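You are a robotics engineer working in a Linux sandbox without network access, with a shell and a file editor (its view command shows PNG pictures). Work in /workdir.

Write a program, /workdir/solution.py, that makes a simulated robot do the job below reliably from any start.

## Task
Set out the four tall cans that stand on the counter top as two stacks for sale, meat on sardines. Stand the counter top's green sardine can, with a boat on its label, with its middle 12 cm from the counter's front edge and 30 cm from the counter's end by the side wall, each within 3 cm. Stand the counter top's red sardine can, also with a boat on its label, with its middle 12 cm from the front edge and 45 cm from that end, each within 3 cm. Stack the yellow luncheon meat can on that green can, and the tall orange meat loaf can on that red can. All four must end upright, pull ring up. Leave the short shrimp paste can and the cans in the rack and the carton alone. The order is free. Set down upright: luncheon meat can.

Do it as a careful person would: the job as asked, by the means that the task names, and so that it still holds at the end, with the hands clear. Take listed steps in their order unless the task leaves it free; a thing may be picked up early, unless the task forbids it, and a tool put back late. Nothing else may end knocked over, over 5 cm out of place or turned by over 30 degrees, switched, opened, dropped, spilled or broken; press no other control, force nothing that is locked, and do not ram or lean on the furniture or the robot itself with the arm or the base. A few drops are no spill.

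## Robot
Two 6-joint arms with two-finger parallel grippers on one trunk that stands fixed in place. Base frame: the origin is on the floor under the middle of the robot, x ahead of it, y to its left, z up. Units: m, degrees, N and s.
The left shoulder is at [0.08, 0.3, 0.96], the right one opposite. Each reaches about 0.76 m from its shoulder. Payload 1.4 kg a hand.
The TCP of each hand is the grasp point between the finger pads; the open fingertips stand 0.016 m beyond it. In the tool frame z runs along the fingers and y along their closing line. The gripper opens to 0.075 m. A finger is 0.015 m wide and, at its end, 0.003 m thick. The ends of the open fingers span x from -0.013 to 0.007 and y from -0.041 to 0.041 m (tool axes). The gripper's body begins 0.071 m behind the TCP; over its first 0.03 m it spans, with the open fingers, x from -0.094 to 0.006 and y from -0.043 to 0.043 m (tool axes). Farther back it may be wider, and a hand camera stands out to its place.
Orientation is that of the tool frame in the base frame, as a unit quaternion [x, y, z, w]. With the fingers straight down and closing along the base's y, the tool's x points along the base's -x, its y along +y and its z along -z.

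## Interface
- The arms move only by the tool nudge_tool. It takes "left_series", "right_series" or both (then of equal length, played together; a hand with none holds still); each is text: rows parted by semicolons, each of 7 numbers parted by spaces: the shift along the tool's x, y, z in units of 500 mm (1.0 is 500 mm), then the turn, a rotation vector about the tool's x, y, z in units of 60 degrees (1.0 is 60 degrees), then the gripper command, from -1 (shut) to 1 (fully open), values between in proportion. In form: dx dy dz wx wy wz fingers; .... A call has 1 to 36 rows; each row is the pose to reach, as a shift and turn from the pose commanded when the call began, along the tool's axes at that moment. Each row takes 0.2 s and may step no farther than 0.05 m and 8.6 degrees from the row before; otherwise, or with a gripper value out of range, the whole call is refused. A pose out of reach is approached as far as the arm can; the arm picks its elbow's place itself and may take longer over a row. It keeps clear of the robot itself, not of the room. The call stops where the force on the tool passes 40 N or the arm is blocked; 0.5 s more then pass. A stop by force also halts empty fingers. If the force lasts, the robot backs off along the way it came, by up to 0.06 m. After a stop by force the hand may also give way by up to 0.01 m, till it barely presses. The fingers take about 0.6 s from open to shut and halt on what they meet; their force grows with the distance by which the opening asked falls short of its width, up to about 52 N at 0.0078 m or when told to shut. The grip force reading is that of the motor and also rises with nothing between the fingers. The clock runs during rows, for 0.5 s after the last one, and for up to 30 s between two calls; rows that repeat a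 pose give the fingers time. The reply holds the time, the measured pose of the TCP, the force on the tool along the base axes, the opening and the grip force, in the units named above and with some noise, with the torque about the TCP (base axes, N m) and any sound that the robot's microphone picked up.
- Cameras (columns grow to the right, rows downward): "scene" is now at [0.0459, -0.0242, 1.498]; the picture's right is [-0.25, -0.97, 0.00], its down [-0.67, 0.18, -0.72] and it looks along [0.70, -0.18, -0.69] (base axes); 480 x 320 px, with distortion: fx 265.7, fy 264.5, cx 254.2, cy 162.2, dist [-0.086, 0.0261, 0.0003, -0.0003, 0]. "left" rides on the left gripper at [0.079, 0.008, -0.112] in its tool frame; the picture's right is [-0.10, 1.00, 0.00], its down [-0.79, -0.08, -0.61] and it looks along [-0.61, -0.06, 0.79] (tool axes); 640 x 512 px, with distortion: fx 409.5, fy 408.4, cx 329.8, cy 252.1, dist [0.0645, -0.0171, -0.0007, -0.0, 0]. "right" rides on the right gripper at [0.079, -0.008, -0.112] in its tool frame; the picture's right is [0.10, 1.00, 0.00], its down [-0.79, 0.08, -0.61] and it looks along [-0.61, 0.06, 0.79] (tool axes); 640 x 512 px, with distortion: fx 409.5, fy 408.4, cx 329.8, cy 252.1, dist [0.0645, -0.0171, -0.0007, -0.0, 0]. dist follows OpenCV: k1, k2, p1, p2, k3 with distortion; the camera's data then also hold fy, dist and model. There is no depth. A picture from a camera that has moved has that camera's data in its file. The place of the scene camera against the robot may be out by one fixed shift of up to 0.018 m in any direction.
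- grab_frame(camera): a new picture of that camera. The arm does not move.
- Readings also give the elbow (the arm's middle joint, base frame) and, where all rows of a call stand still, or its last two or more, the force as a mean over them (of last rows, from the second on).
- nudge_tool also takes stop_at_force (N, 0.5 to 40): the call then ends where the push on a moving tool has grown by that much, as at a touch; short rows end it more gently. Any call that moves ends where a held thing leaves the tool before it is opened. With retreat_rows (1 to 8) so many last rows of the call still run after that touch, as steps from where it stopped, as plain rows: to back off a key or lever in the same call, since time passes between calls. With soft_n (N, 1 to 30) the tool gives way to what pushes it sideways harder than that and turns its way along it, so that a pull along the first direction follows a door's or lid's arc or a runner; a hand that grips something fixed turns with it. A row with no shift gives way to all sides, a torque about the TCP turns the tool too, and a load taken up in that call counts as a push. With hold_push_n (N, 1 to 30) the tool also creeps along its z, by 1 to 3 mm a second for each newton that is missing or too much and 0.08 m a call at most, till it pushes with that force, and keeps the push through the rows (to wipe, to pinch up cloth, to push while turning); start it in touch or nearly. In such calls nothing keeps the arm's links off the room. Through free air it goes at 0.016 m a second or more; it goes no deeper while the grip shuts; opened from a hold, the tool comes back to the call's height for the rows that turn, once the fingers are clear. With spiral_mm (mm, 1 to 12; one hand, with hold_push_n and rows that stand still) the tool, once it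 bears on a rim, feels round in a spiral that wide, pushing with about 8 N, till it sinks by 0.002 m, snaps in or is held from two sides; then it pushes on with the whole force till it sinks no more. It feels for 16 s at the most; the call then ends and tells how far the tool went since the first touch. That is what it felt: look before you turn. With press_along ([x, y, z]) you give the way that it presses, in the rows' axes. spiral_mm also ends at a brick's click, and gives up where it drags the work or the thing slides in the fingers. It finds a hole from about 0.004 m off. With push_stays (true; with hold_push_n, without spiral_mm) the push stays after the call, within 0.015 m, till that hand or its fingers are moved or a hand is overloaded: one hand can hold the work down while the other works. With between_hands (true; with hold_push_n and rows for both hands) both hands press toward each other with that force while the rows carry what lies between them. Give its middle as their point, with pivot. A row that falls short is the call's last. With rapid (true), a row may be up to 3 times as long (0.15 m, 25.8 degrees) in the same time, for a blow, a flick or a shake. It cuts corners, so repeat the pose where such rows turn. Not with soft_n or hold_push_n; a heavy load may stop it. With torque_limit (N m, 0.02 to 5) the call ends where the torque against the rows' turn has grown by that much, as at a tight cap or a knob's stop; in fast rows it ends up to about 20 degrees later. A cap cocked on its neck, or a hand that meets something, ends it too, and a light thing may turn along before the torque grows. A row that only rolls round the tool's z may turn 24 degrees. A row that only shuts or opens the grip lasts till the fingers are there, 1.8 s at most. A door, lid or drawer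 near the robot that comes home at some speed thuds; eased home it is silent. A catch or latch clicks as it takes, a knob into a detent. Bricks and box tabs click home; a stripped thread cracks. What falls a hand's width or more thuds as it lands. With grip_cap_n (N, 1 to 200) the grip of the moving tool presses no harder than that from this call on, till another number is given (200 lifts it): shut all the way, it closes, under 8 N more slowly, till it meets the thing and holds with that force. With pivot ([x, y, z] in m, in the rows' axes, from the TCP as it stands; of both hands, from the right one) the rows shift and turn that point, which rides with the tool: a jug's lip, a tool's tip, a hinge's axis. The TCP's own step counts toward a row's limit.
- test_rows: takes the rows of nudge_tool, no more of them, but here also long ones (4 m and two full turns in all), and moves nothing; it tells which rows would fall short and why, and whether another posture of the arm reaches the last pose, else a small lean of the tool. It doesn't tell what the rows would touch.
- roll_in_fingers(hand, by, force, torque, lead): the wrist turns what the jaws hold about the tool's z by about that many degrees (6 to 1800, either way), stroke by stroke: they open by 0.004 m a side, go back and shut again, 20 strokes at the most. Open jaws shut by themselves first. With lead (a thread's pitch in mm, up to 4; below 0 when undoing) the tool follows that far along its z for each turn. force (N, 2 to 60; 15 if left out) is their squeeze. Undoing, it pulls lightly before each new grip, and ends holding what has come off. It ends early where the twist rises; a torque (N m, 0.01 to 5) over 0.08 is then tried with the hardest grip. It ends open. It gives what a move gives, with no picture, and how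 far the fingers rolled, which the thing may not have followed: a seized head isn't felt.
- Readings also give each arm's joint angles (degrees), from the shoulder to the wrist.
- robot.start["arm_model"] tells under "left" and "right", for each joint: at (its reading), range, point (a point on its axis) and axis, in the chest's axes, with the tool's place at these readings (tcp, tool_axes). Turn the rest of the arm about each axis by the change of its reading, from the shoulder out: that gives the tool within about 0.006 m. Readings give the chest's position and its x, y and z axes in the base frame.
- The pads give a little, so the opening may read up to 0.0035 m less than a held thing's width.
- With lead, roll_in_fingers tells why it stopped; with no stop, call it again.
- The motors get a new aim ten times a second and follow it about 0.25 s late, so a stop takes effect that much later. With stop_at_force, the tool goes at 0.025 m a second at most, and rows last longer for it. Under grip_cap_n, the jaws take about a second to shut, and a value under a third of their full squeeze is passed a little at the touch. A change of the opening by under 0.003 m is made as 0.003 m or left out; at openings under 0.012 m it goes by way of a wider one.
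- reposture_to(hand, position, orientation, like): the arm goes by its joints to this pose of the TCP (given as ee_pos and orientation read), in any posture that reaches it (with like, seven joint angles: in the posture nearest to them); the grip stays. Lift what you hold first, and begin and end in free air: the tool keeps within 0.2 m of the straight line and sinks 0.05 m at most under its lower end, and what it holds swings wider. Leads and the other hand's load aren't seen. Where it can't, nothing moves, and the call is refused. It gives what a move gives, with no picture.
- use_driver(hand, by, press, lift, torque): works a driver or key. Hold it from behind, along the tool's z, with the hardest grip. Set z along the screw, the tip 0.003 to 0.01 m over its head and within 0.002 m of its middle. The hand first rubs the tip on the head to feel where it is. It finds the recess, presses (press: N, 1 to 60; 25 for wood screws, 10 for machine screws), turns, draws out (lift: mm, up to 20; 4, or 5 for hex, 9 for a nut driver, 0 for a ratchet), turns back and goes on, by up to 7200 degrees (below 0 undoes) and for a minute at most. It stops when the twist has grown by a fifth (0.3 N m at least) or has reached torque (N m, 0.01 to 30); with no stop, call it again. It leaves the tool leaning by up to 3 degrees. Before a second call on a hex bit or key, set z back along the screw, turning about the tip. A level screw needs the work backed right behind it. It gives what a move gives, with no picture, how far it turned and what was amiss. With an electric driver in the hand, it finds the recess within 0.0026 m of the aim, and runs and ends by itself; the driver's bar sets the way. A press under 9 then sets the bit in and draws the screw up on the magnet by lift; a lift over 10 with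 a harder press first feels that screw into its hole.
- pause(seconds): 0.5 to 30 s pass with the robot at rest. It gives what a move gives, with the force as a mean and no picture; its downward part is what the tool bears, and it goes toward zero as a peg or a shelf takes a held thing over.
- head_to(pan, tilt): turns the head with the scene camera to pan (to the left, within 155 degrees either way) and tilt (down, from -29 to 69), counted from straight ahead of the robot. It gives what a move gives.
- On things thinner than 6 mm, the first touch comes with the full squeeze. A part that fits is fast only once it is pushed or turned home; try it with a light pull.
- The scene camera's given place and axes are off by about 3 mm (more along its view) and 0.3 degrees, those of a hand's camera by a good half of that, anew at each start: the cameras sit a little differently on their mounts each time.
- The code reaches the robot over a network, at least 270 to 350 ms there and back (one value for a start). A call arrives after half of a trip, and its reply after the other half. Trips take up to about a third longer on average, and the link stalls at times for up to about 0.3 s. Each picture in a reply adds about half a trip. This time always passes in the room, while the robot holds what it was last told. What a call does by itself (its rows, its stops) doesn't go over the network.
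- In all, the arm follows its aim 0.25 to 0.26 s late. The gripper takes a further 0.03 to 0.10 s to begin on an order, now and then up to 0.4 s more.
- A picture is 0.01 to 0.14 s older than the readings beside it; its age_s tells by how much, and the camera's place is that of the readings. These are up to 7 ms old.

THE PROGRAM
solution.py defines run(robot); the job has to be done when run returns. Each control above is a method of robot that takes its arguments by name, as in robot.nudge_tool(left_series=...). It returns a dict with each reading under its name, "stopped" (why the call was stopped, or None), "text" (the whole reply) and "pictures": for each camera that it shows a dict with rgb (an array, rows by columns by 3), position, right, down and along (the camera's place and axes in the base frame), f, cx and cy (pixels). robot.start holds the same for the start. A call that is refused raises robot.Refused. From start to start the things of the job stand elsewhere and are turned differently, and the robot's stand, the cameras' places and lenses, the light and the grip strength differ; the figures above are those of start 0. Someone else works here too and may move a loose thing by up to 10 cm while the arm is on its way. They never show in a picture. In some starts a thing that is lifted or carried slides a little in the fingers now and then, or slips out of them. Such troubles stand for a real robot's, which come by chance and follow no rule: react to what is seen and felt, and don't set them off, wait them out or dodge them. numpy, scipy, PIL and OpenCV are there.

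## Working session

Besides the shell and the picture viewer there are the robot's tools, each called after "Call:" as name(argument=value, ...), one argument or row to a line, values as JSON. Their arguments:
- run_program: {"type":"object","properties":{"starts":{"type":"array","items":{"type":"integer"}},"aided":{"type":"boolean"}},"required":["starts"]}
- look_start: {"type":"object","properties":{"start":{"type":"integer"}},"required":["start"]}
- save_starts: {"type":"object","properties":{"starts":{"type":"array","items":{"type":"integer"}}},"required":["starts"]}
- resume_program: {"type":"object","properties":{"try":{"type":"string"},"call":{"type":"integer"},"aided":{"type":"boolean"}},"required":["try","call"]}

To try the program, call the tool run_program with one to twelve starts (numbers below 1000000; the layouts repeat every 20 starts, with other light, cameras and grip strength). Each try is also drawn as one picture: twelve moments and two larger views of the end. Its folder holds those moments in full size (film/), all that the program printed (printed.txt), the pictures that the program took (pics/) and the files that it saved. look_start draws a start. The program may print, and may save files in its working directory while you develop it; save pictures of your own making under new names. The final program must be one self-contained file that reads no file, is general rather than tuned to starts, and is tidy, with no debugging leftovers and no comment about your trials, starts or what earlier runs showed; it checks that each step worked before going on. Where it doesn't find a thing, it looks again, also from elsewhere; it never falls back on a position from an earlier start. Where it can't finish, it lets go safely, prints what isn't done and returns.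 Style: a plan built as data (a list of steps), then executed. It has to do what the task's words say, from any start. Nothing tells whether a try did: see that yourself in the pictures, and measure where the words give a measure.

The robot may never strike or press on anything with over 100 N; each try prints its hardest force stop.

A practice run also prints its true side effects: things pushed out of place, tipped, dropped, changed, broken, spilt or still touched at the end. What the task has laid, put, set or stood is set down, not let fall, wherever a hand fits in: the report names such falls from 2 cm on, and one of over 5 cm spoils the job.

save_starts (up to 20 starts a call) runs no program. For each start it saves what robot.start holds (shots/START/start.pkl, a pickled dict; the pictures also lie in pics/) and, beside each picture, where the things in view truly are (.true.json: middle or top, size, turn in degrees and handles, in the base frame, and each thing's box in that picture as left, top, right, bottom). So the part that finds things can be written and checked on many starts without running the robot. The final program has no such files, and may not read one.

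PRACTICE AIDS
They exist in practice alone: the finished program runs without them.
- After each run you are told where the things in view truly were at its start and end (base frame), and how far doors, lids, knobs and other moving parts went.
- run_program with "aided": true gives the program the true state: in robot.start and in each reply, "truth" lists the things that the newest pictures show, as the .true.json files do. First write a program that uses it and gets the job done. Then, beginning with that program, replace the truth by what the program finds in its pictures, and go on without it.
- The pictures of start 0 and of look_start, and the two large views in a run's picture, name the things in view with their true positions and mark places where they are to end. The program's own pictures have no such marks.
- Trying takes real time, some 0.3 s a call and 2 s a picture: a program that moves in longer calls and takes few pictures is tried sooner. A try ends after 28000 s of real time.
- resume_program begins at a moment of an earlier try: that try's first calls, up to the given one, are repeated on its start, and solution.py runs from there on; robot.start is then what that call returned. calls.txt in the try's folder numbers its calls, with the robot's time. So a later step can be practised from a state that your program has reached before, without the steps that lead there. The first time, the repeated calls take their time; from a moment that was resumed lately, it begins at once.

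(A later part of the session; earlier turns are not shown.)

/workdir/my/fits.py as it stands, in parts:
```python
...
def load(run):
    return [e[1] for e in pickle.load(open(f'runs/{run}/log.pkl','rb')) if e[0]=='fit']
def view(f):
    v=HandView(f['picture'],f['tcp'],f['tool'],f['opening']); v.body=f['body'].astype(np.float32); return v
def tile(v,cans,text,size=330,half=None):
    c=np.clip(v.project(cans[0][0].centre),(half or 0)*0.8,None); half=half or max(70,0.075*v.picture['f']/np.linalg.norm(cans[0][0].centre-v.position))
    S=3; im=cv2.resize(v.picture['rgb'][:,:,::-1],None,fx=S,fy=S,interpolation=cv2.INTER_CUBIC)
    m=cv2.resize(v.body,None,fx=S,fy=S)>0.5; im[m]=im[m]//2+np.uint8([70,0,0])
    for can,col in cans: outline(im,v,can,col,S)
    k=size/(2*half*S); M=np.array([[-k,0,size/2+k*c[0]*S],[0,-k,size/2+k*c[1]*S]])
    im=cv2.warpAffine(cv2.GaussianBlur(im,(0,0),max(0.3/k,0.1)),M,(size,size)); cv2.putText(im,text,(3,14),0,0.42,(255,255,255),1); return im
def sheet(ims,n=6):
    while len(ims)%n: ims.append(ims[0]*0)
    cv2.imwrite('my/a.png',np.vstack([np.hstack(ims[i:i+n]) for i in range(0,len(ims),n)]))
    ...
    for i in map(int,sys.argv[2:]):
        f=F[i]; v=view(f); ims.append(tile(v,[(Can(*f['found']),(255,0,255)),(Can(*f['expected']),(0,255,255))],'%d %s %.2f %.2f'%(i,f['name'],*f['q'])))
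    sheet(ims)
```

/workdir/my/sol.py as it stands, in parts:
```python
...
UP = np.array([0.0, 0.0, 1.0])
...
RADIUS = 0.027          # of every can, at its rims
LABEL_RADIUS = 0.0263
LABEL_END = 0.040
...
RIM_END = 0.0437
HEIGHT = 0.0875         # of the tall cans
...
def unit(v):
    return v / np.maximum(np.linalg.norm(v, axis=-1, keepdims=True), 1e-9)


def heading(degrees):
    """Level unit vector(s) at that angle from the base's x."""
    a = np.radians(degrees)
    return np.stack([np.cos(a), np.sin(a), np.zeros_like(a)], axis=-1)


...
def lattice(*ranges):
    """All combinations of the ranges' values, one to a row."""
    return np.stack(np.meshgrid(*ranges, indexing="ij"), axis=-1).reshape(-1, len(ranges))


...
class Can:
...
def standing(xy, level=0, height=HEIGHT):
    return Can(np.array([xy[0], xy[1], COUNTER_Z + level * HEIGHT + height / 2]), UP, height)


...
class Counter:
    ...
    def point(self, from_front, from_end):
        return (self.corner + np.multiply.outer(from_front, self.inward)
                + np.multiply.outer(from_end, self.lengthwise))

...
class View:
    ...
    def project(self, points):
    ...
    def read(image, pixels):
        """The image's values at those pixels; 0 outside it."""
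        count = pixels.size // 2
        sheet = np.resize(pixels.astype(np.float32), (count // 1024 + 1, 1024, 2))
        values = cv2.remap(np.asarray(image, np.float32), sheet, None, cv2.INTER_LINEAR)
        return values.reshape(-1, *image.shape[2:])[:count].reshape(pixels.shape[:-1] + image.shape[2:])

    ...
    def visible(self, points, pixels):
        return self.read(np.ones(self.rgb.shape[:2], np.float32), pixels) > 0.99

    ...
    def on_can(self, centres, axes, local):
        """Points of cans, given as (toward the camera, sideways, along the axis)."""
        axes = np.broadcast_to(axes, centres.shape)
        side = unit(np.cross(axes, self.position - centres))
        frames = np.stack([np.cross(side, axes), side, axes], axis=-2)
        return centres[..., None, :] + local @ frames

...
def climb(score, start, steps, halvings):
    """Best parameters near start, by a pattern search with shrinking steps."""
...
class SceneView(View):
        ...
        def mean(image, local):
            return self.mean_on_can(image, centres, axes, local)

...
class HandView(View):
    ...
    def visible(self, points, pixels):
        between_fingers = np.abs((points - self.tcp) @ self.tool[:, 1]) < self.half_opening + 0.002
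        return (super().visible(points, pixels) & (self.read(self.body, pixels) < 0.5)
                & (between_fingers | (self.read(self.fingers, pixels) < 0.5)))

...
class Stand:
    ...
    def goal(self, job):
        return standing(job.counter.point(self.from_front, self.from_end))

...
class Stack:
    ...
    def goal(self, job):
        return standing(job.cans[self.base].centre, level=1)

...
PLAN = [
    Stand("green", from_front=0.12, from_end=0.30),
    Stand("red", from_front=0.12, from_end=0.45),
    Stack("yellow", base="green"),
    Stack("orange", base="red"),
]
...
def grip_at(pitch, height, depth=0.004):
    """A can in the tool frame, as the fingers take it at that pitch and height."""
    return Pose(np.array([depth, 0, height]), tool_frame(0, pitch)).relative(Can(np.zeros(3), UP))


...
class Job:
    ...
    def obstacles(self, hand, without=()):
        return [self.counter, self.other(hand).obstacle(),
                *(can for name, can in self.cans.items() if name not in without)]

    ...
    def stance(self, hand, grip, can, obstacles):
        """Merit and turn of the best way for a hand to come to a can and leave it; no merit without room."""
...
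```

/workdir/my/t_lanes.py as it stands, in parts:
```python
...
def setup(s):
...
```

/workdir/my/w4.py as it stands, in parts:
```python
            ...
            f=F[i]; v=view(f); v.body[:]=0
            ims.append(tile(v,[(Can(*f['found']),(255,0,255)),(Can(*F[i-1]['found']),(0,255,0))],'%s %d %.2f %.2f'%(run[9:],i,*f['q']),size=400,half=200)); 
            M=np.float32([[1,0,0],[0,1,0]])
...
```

View /workdir/my/a.png

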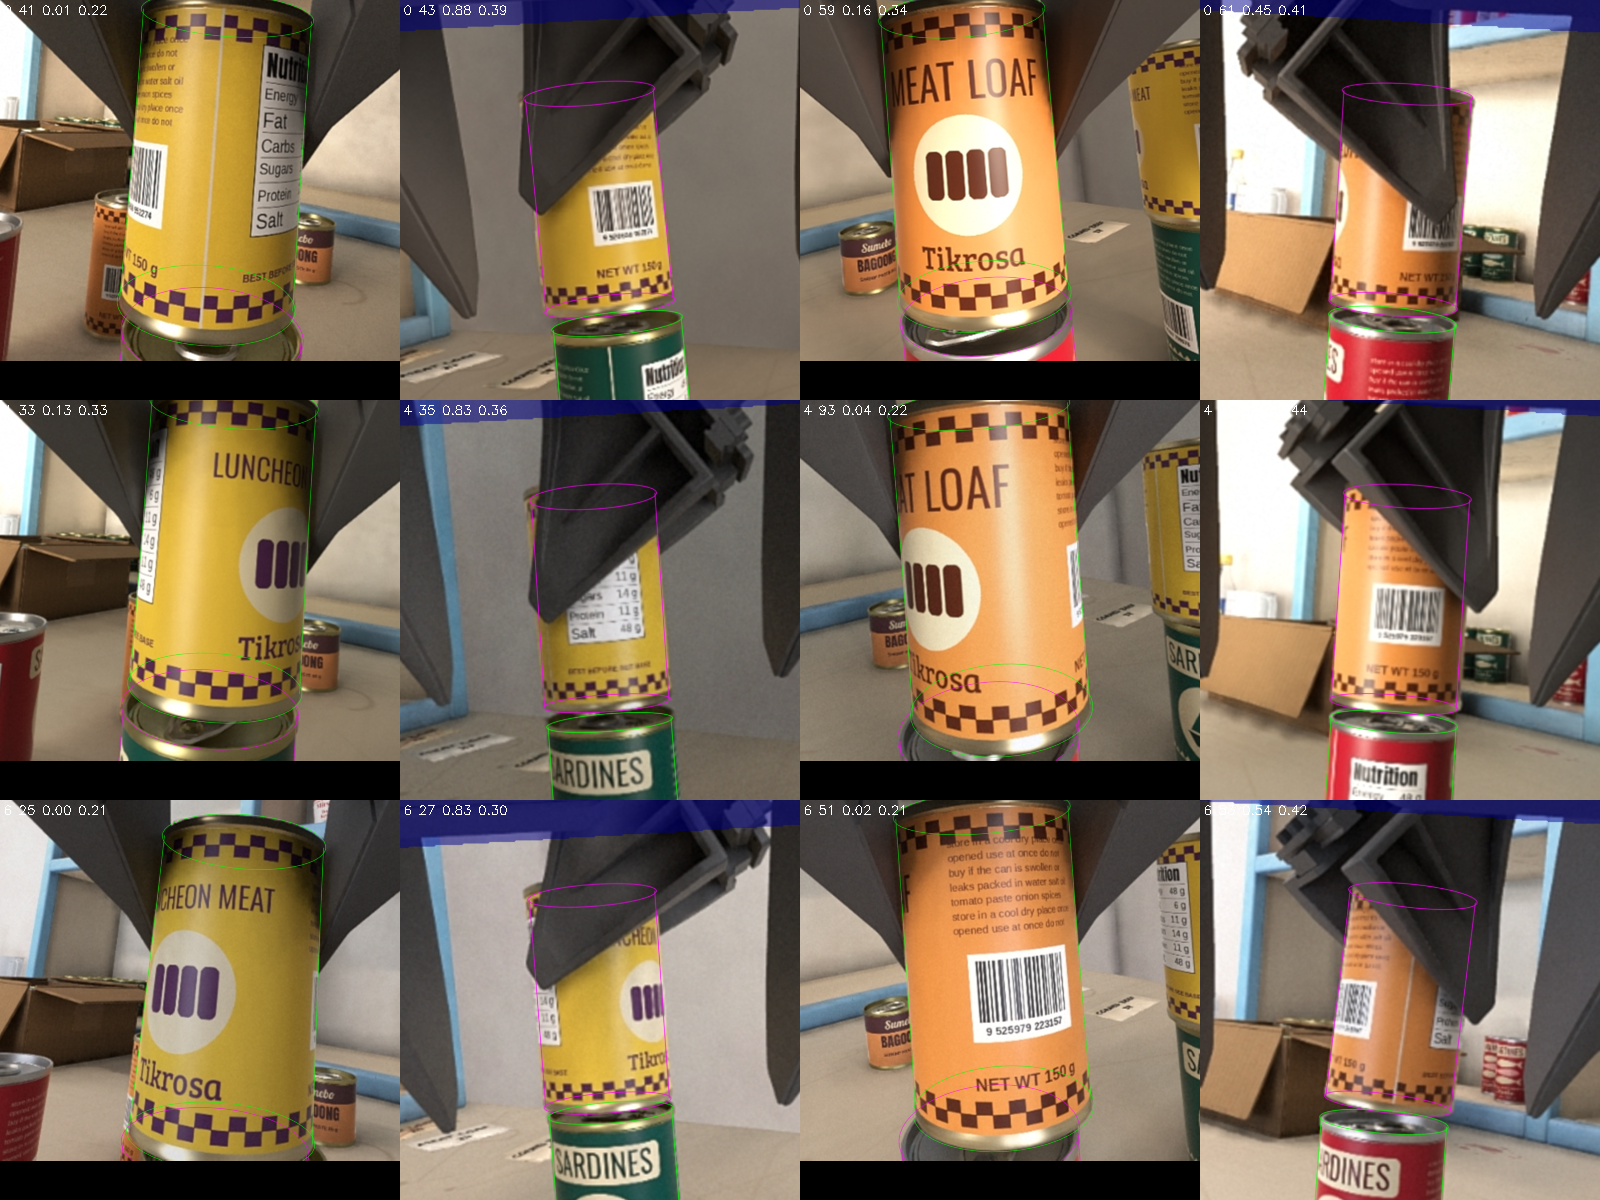

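```bash
cd /workdir; cat > my/t_rim.py <<'E'
import sys; sys.path.insert(0,'my')
from fits import *
np.set_printoptions(precision=1,suppress=True,linewidth=180)
def edge_strength(self,tensor,points):
    pixels = self.project(points)
    tu, tv = np.moveaxis(unit(np.gradient(pixels, axis=-2)), -1, 0)
    uu, uv, vv = np.moveaxis(self.read(tensor, pixels), -1, 0)
    crossing = np.sqrt(np.maximum(tv * tv * uu - 2 * tu * tv * uv + tu * tu * vv, 0))
    running = np.sqrt(np.maximum(tu * tu * uu + 2 * tu * tv * uv + tv * tv * vv, 0))
    return (crossing - running) / (crossing + running + 0.2), self.visible(points, pixels)
def rim(v,under):
    along=unit((under.top-v.position)*[1,1,0]); side=np.cross(UP,along); M=np.array([along,side,UP])
    n=16
    arc=heading(np.linspace(75,130,n))*RADIUS+RIM_END*UP
    wall=heading(np.full(n,79.))*LABEL_RADIUS+np.outer(np.linspace(0.018,0.040,n),UP)
    near=heading(np.linspace(0,70,n))*LABEL_RADIUS+LABEL_END*UP
    local=np.array([c*[1,s,1] for s in (-1,1) for c in (arc,wall,near)])
    def match(p,t):
        pts=v.on_can(under.centre+p@M,UP,local.reshape(-1,3)).reshape(len(p),*local.shape)
        s,vis=edge_strength(v,t,pts)
        s=(s*vis).reshape(len(p),2,-1); vis=vis.reshape(len(p),2,-1)
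        return (s.sum(-1)/(vis.sum(-1)+6)).mean(-1), vis.sum(-1).min(-1)
    def score(p,t=v.fine_edges): return match(p,t)[0]-0.008*((p/[0.002,0.005,0.0015])**2).sum(-1)
    T=lattice(np.arange(-0.004,0.0041,0.001),np.arange(-0.012,0.0121,0.0004),np.arange(-0.003,0.0031,0.001))
    S=score(T); p,q=climb(score,T[np.argmax(S)],(0.0005,0.0002,0.0005),2)
    far=np.abs(T[:,1]-p[1])>0.0025
    return Can(under.centre+p@M,UP),p,match(p[None],v.fine_edges),q-S[far].max(),M
ims=[]
for run in sys.argv[1:]:
    F=load(run)
    for i,f in enumerate(F):
        if f['part'] and f['part'][1]==(1,):
            v=view(f); held=Can(*F[i-1]['found']); under=Can(*f['expected'])
            w0,w1=F[i+1],F[i+2]
            # vertical and the watcher's side direction from the watcher
            e=np.array(w1['found'][0])-w1['expected'][0]; sg=unit(w1['found'][0]-w1['picture']['position']); e=e-sg*(e@sg)
            can,p,(q,n),margin,M=rim(v,Can(under.centre-e,UP))
            true=f['true'][F[i-1]['name']]-f['true'][f['name']]-UP*HEIGHT
            if true[2]>0.012: continue
            est=held.centre-can.centre-UP*HEIGHT
            print(run[9:],i,f['name'],'q %.2f n %d margin %.2f'%(q[0],n[0],margin),'p',p*1000,'est-true (depth,side,up)',M@(est-true)*1000,'before',M@(held.centre-under.centre+e-UP*HEIGHT-true)*1000,'tilt',f['tilt'][F[i-1]['name']])
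            v.body[:]=0; t=tile(v,[(can,(255,0,255))],'',size=400,half=200); t=t[200:370].copy(); cv2.putText(t,'%s %d %.2f'%(run[9:],i,q[0]),(3,14),0,0.5,(255,255,255),1); ims.append(t)
sheet(ims,4)
E
python my/t_rim.py 008_start0 008_start1 008_start4 008_start6
```

```text
0 25 green q 0.22 n 14 margin 0.15 p [ 0.2 -2.6 -0.2] est-true (depth,side,up) [-1.  -0.4  1. ] before [-0.7 -3.   0.8] tilt 2
0 29 green q 0.32 n 19 margin 0.18 p [ 3.  -3.3  1. ] est-true (depth,side,up) [-3.4 -0.1 -1. ] before [-0.4 -3.4 -0. ] tilt 1
0 33 green q 0.20 n 12 margin 0.13 p [ 1.2 -4.3 -0.2] est-true (depth,side,up) [-1.8  0.4  0.8] before [-0.6 -3.9  0.6] tilt 2
0 37 green q 0.39 n 22 margin 0.26 p [ 1.5 -3.1  2. ] est-true (depth,side,up) [-1.3  0.7 -1.8] before [ 0.2 -2.4  0.2] tilt 1
0 41 green q 0.25 n 10 margin 0.16 p [ 1.2 -2.4 -1. ] est-true (depth,side,up) [-0.6  0.3  0.7] before [ 0.6 -2.1 -0.3] tilt 1
0 45 green q 0.32 n 13 margin 0.18 p [ 1.5 -4.3  2. ] est-true (depth,side,up) [-2.4  0.  -2.4] before [-0.9 -4.3 -0.4] tilt 1
0 59 red q 0.38 n 24 margin 0.23 p [3.5 1.5 2. ] est-true (depth,side,up) [-4.1  0.9 -1. ] before [-0.6  2.4  1. ] tilt 2
0 63 red q 0.36 n 23 margin 0.19 p [1.5 1.5 1. ] est-true (depth,side,up) [-2.7  1.5 -2. ] before [-1.2  3.  -1. ] tilt 2
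1 25 green q 0.37 n 27 margin 0.25 p [ 2.3 -1.   2.8] est-true (depth,side,up) [-2.9  0.5 -2.3] before [-0.7 -0.5  0.5] tilt 1
1 29 green q 0.36 n 29 margin 0.24 p [ 1.8 -1.4  0.2] est-true (depth,side,up) [-1.4  0.3  1. ] before [ 0.4 -1.1  1.3] tilt 1
4 25 green q 0.27 n 23 margin 0.18 p [ 1.8 -2.4  1.2] est-true (depth,side,up) [-2.2  0.8  2.6] before [-0.4 -1.6  3.8] tilt 1
4 29 green q 0.33 n 27 margin 0.24 p [0.2 0.3 1.8] est-true (depth,side,up) [-0.7  0.2  0.8] before [-0.4  0.5  2.5] tilt 2
4 33 green q 0.26 n 21 margin 0.18 p [1.8 0.6 1.8] est-true (depth,side,up) [-1.9  1.9  1.6] before [-0.2  2.5  3.3] tilt 1
4 37 green q 0.30 n 25 margin 0.18 p [3.  1.3 1. ] est-true (depth,side,up) [-3.8  2.1  2. ] before [-0.8  3.4  3. ] tilt 1
4 51 red q 0.28 n 19 margin 0.11 p [2.5 5.  1.5] est-true (depth,side,up) [-1.9  0.3 -3. ] before [ 0.6  5.3 -1.5] tilt 2
4 55 red q 0.32 n 13 margin 0.15 p [2.3 6.2 1.8] est-true (depth,side,up) [-0.9  1.2 -2.4] before [ 1.3  7.4 -0.7] tilt 1
4 59 red q 0.15 n 13 margin 0.03 p [-0.5  4.   0.8] est-true (depth,side,up) [ 2.5  3.9 -0.1] before [2.  7.9 0.6] tilt 2
4 63 red q 0.33 n 17 margin 0.16 p [3.5 4.3 1.5] est-true (depth,side,up) [-1.4  0.8 -1.7] before [ 2.1  5.1 -0.2] tilt 1
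4 67 red q 0.30 n 11 margin 0.17 p [ 3.  -1.3 -2. ] est-true (depth,side,up) [-3.4  1.2  1.9] before [-0.4 -0.1 -0.1] tilt 2
4 71 red q 0.30 n 22 margin 0.15 p [3.3 1.9 2. ] est-true (depth,side,up) [-3.7  0.8 -1.5] before [-0.4  2.7  0.5] tilt 3
4 75 red q 0.35 n 23 margin 0.20 p [2.3 1.9 0.8] est-true (depth,side,up) [-3.  -0.  -2.3] before [-0.7  1.9 -1.6] tilt 1
4 79 red q 0.23 n 13 margin 0.08 p [ 3.8  3.5 -1.2] est-true (depth,side,up) [-3.1  1.9  2. ] before [0.6 5.4 0.7] tilt 2
4 93 red q 0.19 n 9 margin 0.08 p [ 3.5  3.2 -0.5] est-true (depth,side,up) [-2.4  1.   0.6] before [1.1 4.2 0.1] tilt 1
4 97 red q 0.23 n 10 margin 0.10 p [ 2.5  3.3 -1. ] est-true (depth,side,up) [-1.7  0.   0.6] before [ 0.8  3.3 -0.4] tilt 1
6 25 green q 0.14 n 1 margin 0.06 p [ 1.5 -4.8  0. ] est-true (depth,side,up) [-1.2 -0.2  0.3] before [ 0.3 -5.   0.3] tilt 0
6 29 green q 0.16 n 4 margin 0.10 p [ 0.2 -0.8  1.8] est-true (depth,side,up) [0.  0.  0.6] before [ 0.3 -0.8  2.4] tilt 2
6 43 red q 0.23 n 9 margin 0.10 p [ 3.   0.8 -2.5] est-true (depth,side,up) [-3.4  1.1  1.8] before [-0.4  1.9 -0.7] tilt 3
6 47 red q 0.25 n 13 margin 0.09 p [2.5 4.6 1.5] est-true (depth,side,up) [-1.3  1.4 -2.2] before [ 1.2  6.  -0.7] tilt 3
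6 51 red q 0.22 n 7 margin 0.04 p [ 3.   3.4 -2.5] est-true (depth,side,up) [-1.8  1.4  1.6] before [ 1.2  4.8 -0.9] tilt 4
6 55 red q 0.28 n 12 margin 0.13 p [2.5 4.7 1. ] est-true (depth,side,up) [-2.   0.8 -1.5] before [ 0.5  5.5 -0.5] tilt 2
```

View /workdir/my/a.png

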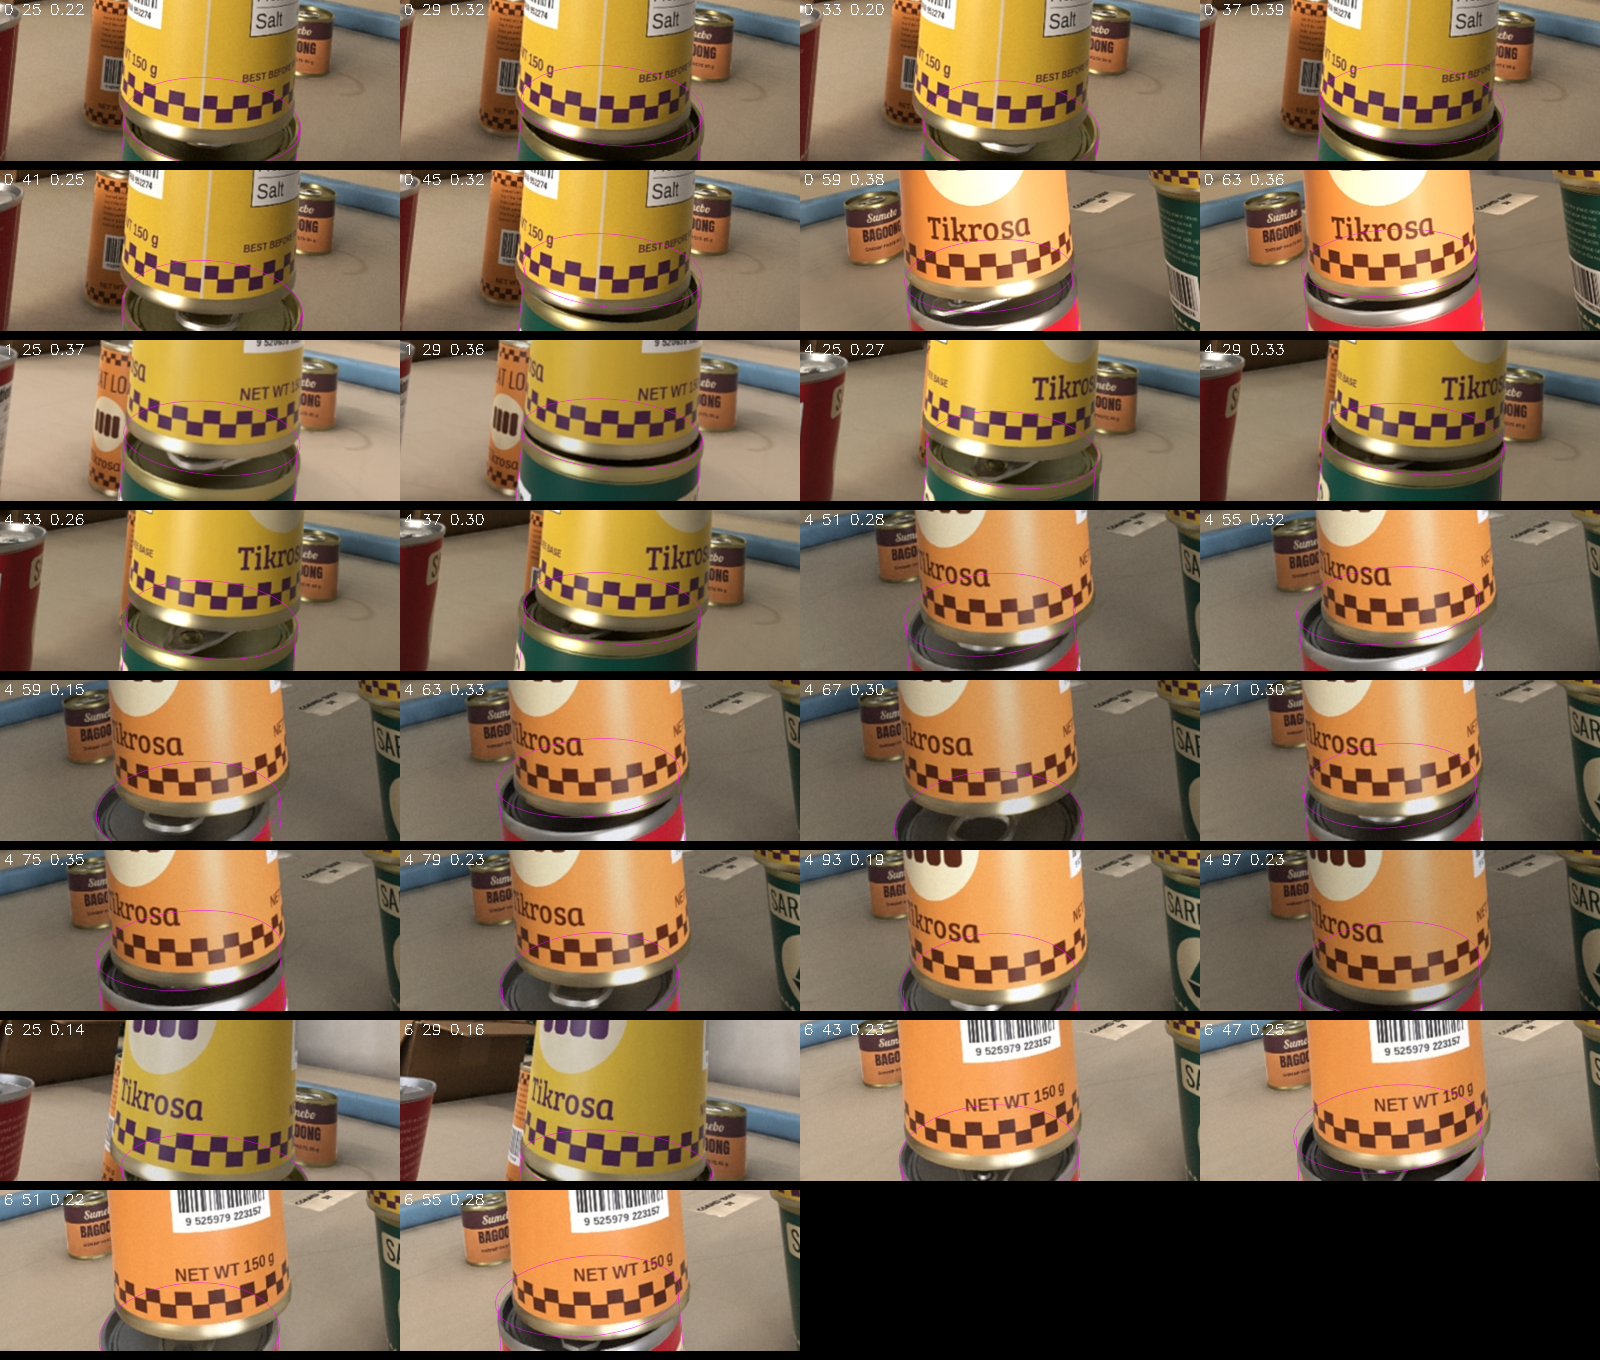

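```bash
cd /workdir; cat > my/t_tilt.py <<'E'
import sys; sys.path.insert(0,'my')
from fits import *
out=[]
for run in sys.argv[1:]:
    F=load(run); H=[(i,f) for i,f in enumerate(F) if f['args'][2][1] in (0.001,0.0015) and f['args'][2][0]==0.005]
    groups=[]
    for i,f in H:
        if not groups or not (F[i-1]['args'][2][0]==0.005 or F[i-1].get('part') or F[i-1]['name']!=f['name']): groups.append([])
        groups[-1].append(f)
    for g in groups:
        if len(g)<3: continue
        f=g[0]; h=unit(f['tool'][:,2]*[1,1,0]); a=f['found'][1]; l=F[F.index(f)-1] if False else None
        out.append((np.degrees(a@h),np.degrees(a@np.cross(UP,h)),g[1]['tilt'][f['name']],g[2]['tilt'][f['name']],np.degrees(np.arctan2(h[1],h[0])),run[9:],f['name']))
for o in sorted(out): print('pitch %.1f roll %.1f | true tilt lifted %d hover %d | az %.0f %s %s'%o)
E
python my/t_tilt.py 008_start0 008_start1 008_start4 008_start6 007_start0 007_start1 007_start6
python - <<'E'
import sys; sys.path.insert(0,'my')
from t_lanes import *
J=setup(1); h=J.hands[0]
for st in PLAN[:3]: J.cans[st.can]=st.goal(J)
g=PLAN[3].goal(J); J.cans.pop('orange')
for p in (39,42,45,48,55,62,68,72):
    print(p,[ '%.0f@%.0f'%(1000*m,t) for m,t in (J.stance(h,grip_at(p,0.005),goal,J.obstacles(h)) for goal in (g,standing(J.counter.point(0.12,0.6)),standing(J.counter.point(0.22,0.6))))])
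E
```

```text
pitch -4.4 roll -0.3 | true tilt lifted 0 hover 2 | az -30 1 orange
pitch -3.9 roll -0.0 | true tilt lifted 0 hover 6 | az -30 1 red
pitch -2.2 roll 0.0 | true tilt lifted 0 hover 4 | az -30 1 orange
pitch -2.1 roll 0.0 | true tilt lifted 1 hover 2 | az -30 1 orange
pitch -1.9 roll -0.2 | true tilt lifted 1 hover 2 | az -30 1 orange
pitch -1.8 roll 0.3 | true tilt lifted 0 hover 3 | az -30 1 orange
pitch -1.6 roll -0.1 | true tilt lifted 1 hover 1 | az -30 1 orange
pitch -1.5 roll 0.4 | true tilt lifted 0 hover 3 | az -30 6 red
pitch -1.1 roll -0.2 | true tilt lifted 0 hover 1 | az 75 1 yellow
pitch -1.1 roll 0.1 | true tilt lifted 0 hover 2 | az 52 0 yellow
pitch -1.0 roll 0.1 | true tilt lifted 0 hover 3 | az -30 1 orange
pitch -1.0 roll 0.1 | true tilt lifted 0 hover 2 | az 31 0 green
pitch -0.9 roll -0.2 | true tilt lifted 0 hover 2 | az -30 1 orange
pitch -0.7 roll -0.4 | true tilt lifted 0 hover 3 | az -37 1 orange
pitch -0.5 roll 0.1 | true tilt lifted 0 hover 1 | az 30 0 green
pitch -0.1 roll -0.1 | true tilt lifted 1 hover 0 | az 30 1 yellow
pitch -0.1 roll 0.0 | true tilt lifted 1 hover 1 | az -30 0 orange
pitch 0.1 roll -0.1 | true tilt lifted 0 hover 2 | az -30 0 orange
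pitch 0.1 roll 0.3 | true tilt lifted 1 hover 0 | az 30 6 yellow
pitch 0.2 roll 0.1 | true tilt lifted 1 hover 1 | az -30 0 orange
pitch 0.2 roll 0.1 | true tilt lifted 1 hover 1 | az 30 1 green
pitch 0.3 roll -0.3 | true tilt lifted 0 hover 0 | az -52 0 red
pitch 0.3 roll -0.5 | true tilt lifted 1 hover 1 | az 30 6 green
pitch 0.4 roll 0.4 | true tilt lifted 0 hover 1 | az 30 6 yellow
pitch 0.5 roll -0.2 | true tilt lifted 0 hover 1 | az 30 1 green
pitch 0.7 roll 0.2 | true tilt lifted 0 hover 1 | az -30 0 orange
pitch 0.7 roll 0.4 | true tilt lifted 0 hover 1 | az -30 0 orange
pitch 0.7 roll 0.5 | true tilt lifted 0 hover 1 | az 30 6 yellow
pitch 0.7 roll 0.2 | true tilt lifted 0 hover 0 | az -30 0 orange
pitch 0.7 roll 0.1 | true tilt lifted 0 hover 0 | az 37 6 yellow
pitch 0.8 roll -0.2 | true tilt lifted 1 hover 1 | az -30 0 orange
pitch 0.8 roll 0.1 | true tilt lifted 0 hover 0 | az 30 6 yellow
pitch 0.9 roll -0.4 | true tilt lifted 1 hover 1 | az 30 6 green
pitch 0.9 roll -0.2 | true tilt lifted 1 hover 3 | az 30 6 yellow
pitch 1.1 roll -0.1 | true tilt lifted 0 hover 1 | az -30 0 orange
pitch 1.1 roll 0.3 | true tilt lifted 0 hover 2 | az 30 4 green
pitch 1.2 roll 0.1 | true tilt lifted 0 hover 1 | az 30 6 yellow
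pitch 1.2 roll -0.1 | true tilt lifted 1 hover 2 | az 30 6 yellow
pitch 1.3 roll 0.2 | true tilt lifted 0 hover 2 | az 30 6 yellow
pitch 1.4 roll 0.1 | true tilt lifted 0 hover 1 | az 30 6 yellow
pitch 1.4 roll 0.0 | true tilt lifted 0 hover 1 | az -30 0 orange
pitch 1.5 roll -0.3 | true tilt lifted 1 hover 1 | az -30 0 orange
pitch 1.5 roll -0.1 | true tilt lifted 1 hover 1 | az -30 0 orange
pitch 1.5 roll 0.2 | true tilt lifted 1 hover 1 | az 30 6 yellow
pitch 1.5 roll -0.2 | true tilt lifted 0 hover 1 | az 30 6 yellow
pitch 1.6 roll -0.1 | true tilt lifted 0 hover 1 | az 30 6 yellow
pitch 1.7 roll 0.2 | true tilt lifted 0 hover 1 | az -30 0 orange
pitch 2.0 roll 0.2 | true tilt lifted 0 hover 2 | az 30 6 yellow
pitch 2.0 roll 0.2 | true tilt lifted 0 hover 2 | az -30 1 orange
pitch 6.0 roll -0.6 | true tilt lifted 9 hover 7 | az 30 1 yellow
39 ['-inf@-75', '22@-30', '22@-30']
42 ['22@-30', '22@-30', '22@-30']
45 ['22@-30', '22@-30', '22@-30']
48 ['22@-30', '22@-30', '22@-30']
55 ['22@-30', '22@-30', '21@-30']
62 ['22@-30', '10@0', '-inf@-75']
68 ['22@-30', '-inf@-75', '-inf@-75']
72 ['22@-30', '-inf@-75', '-inf@-75']
```

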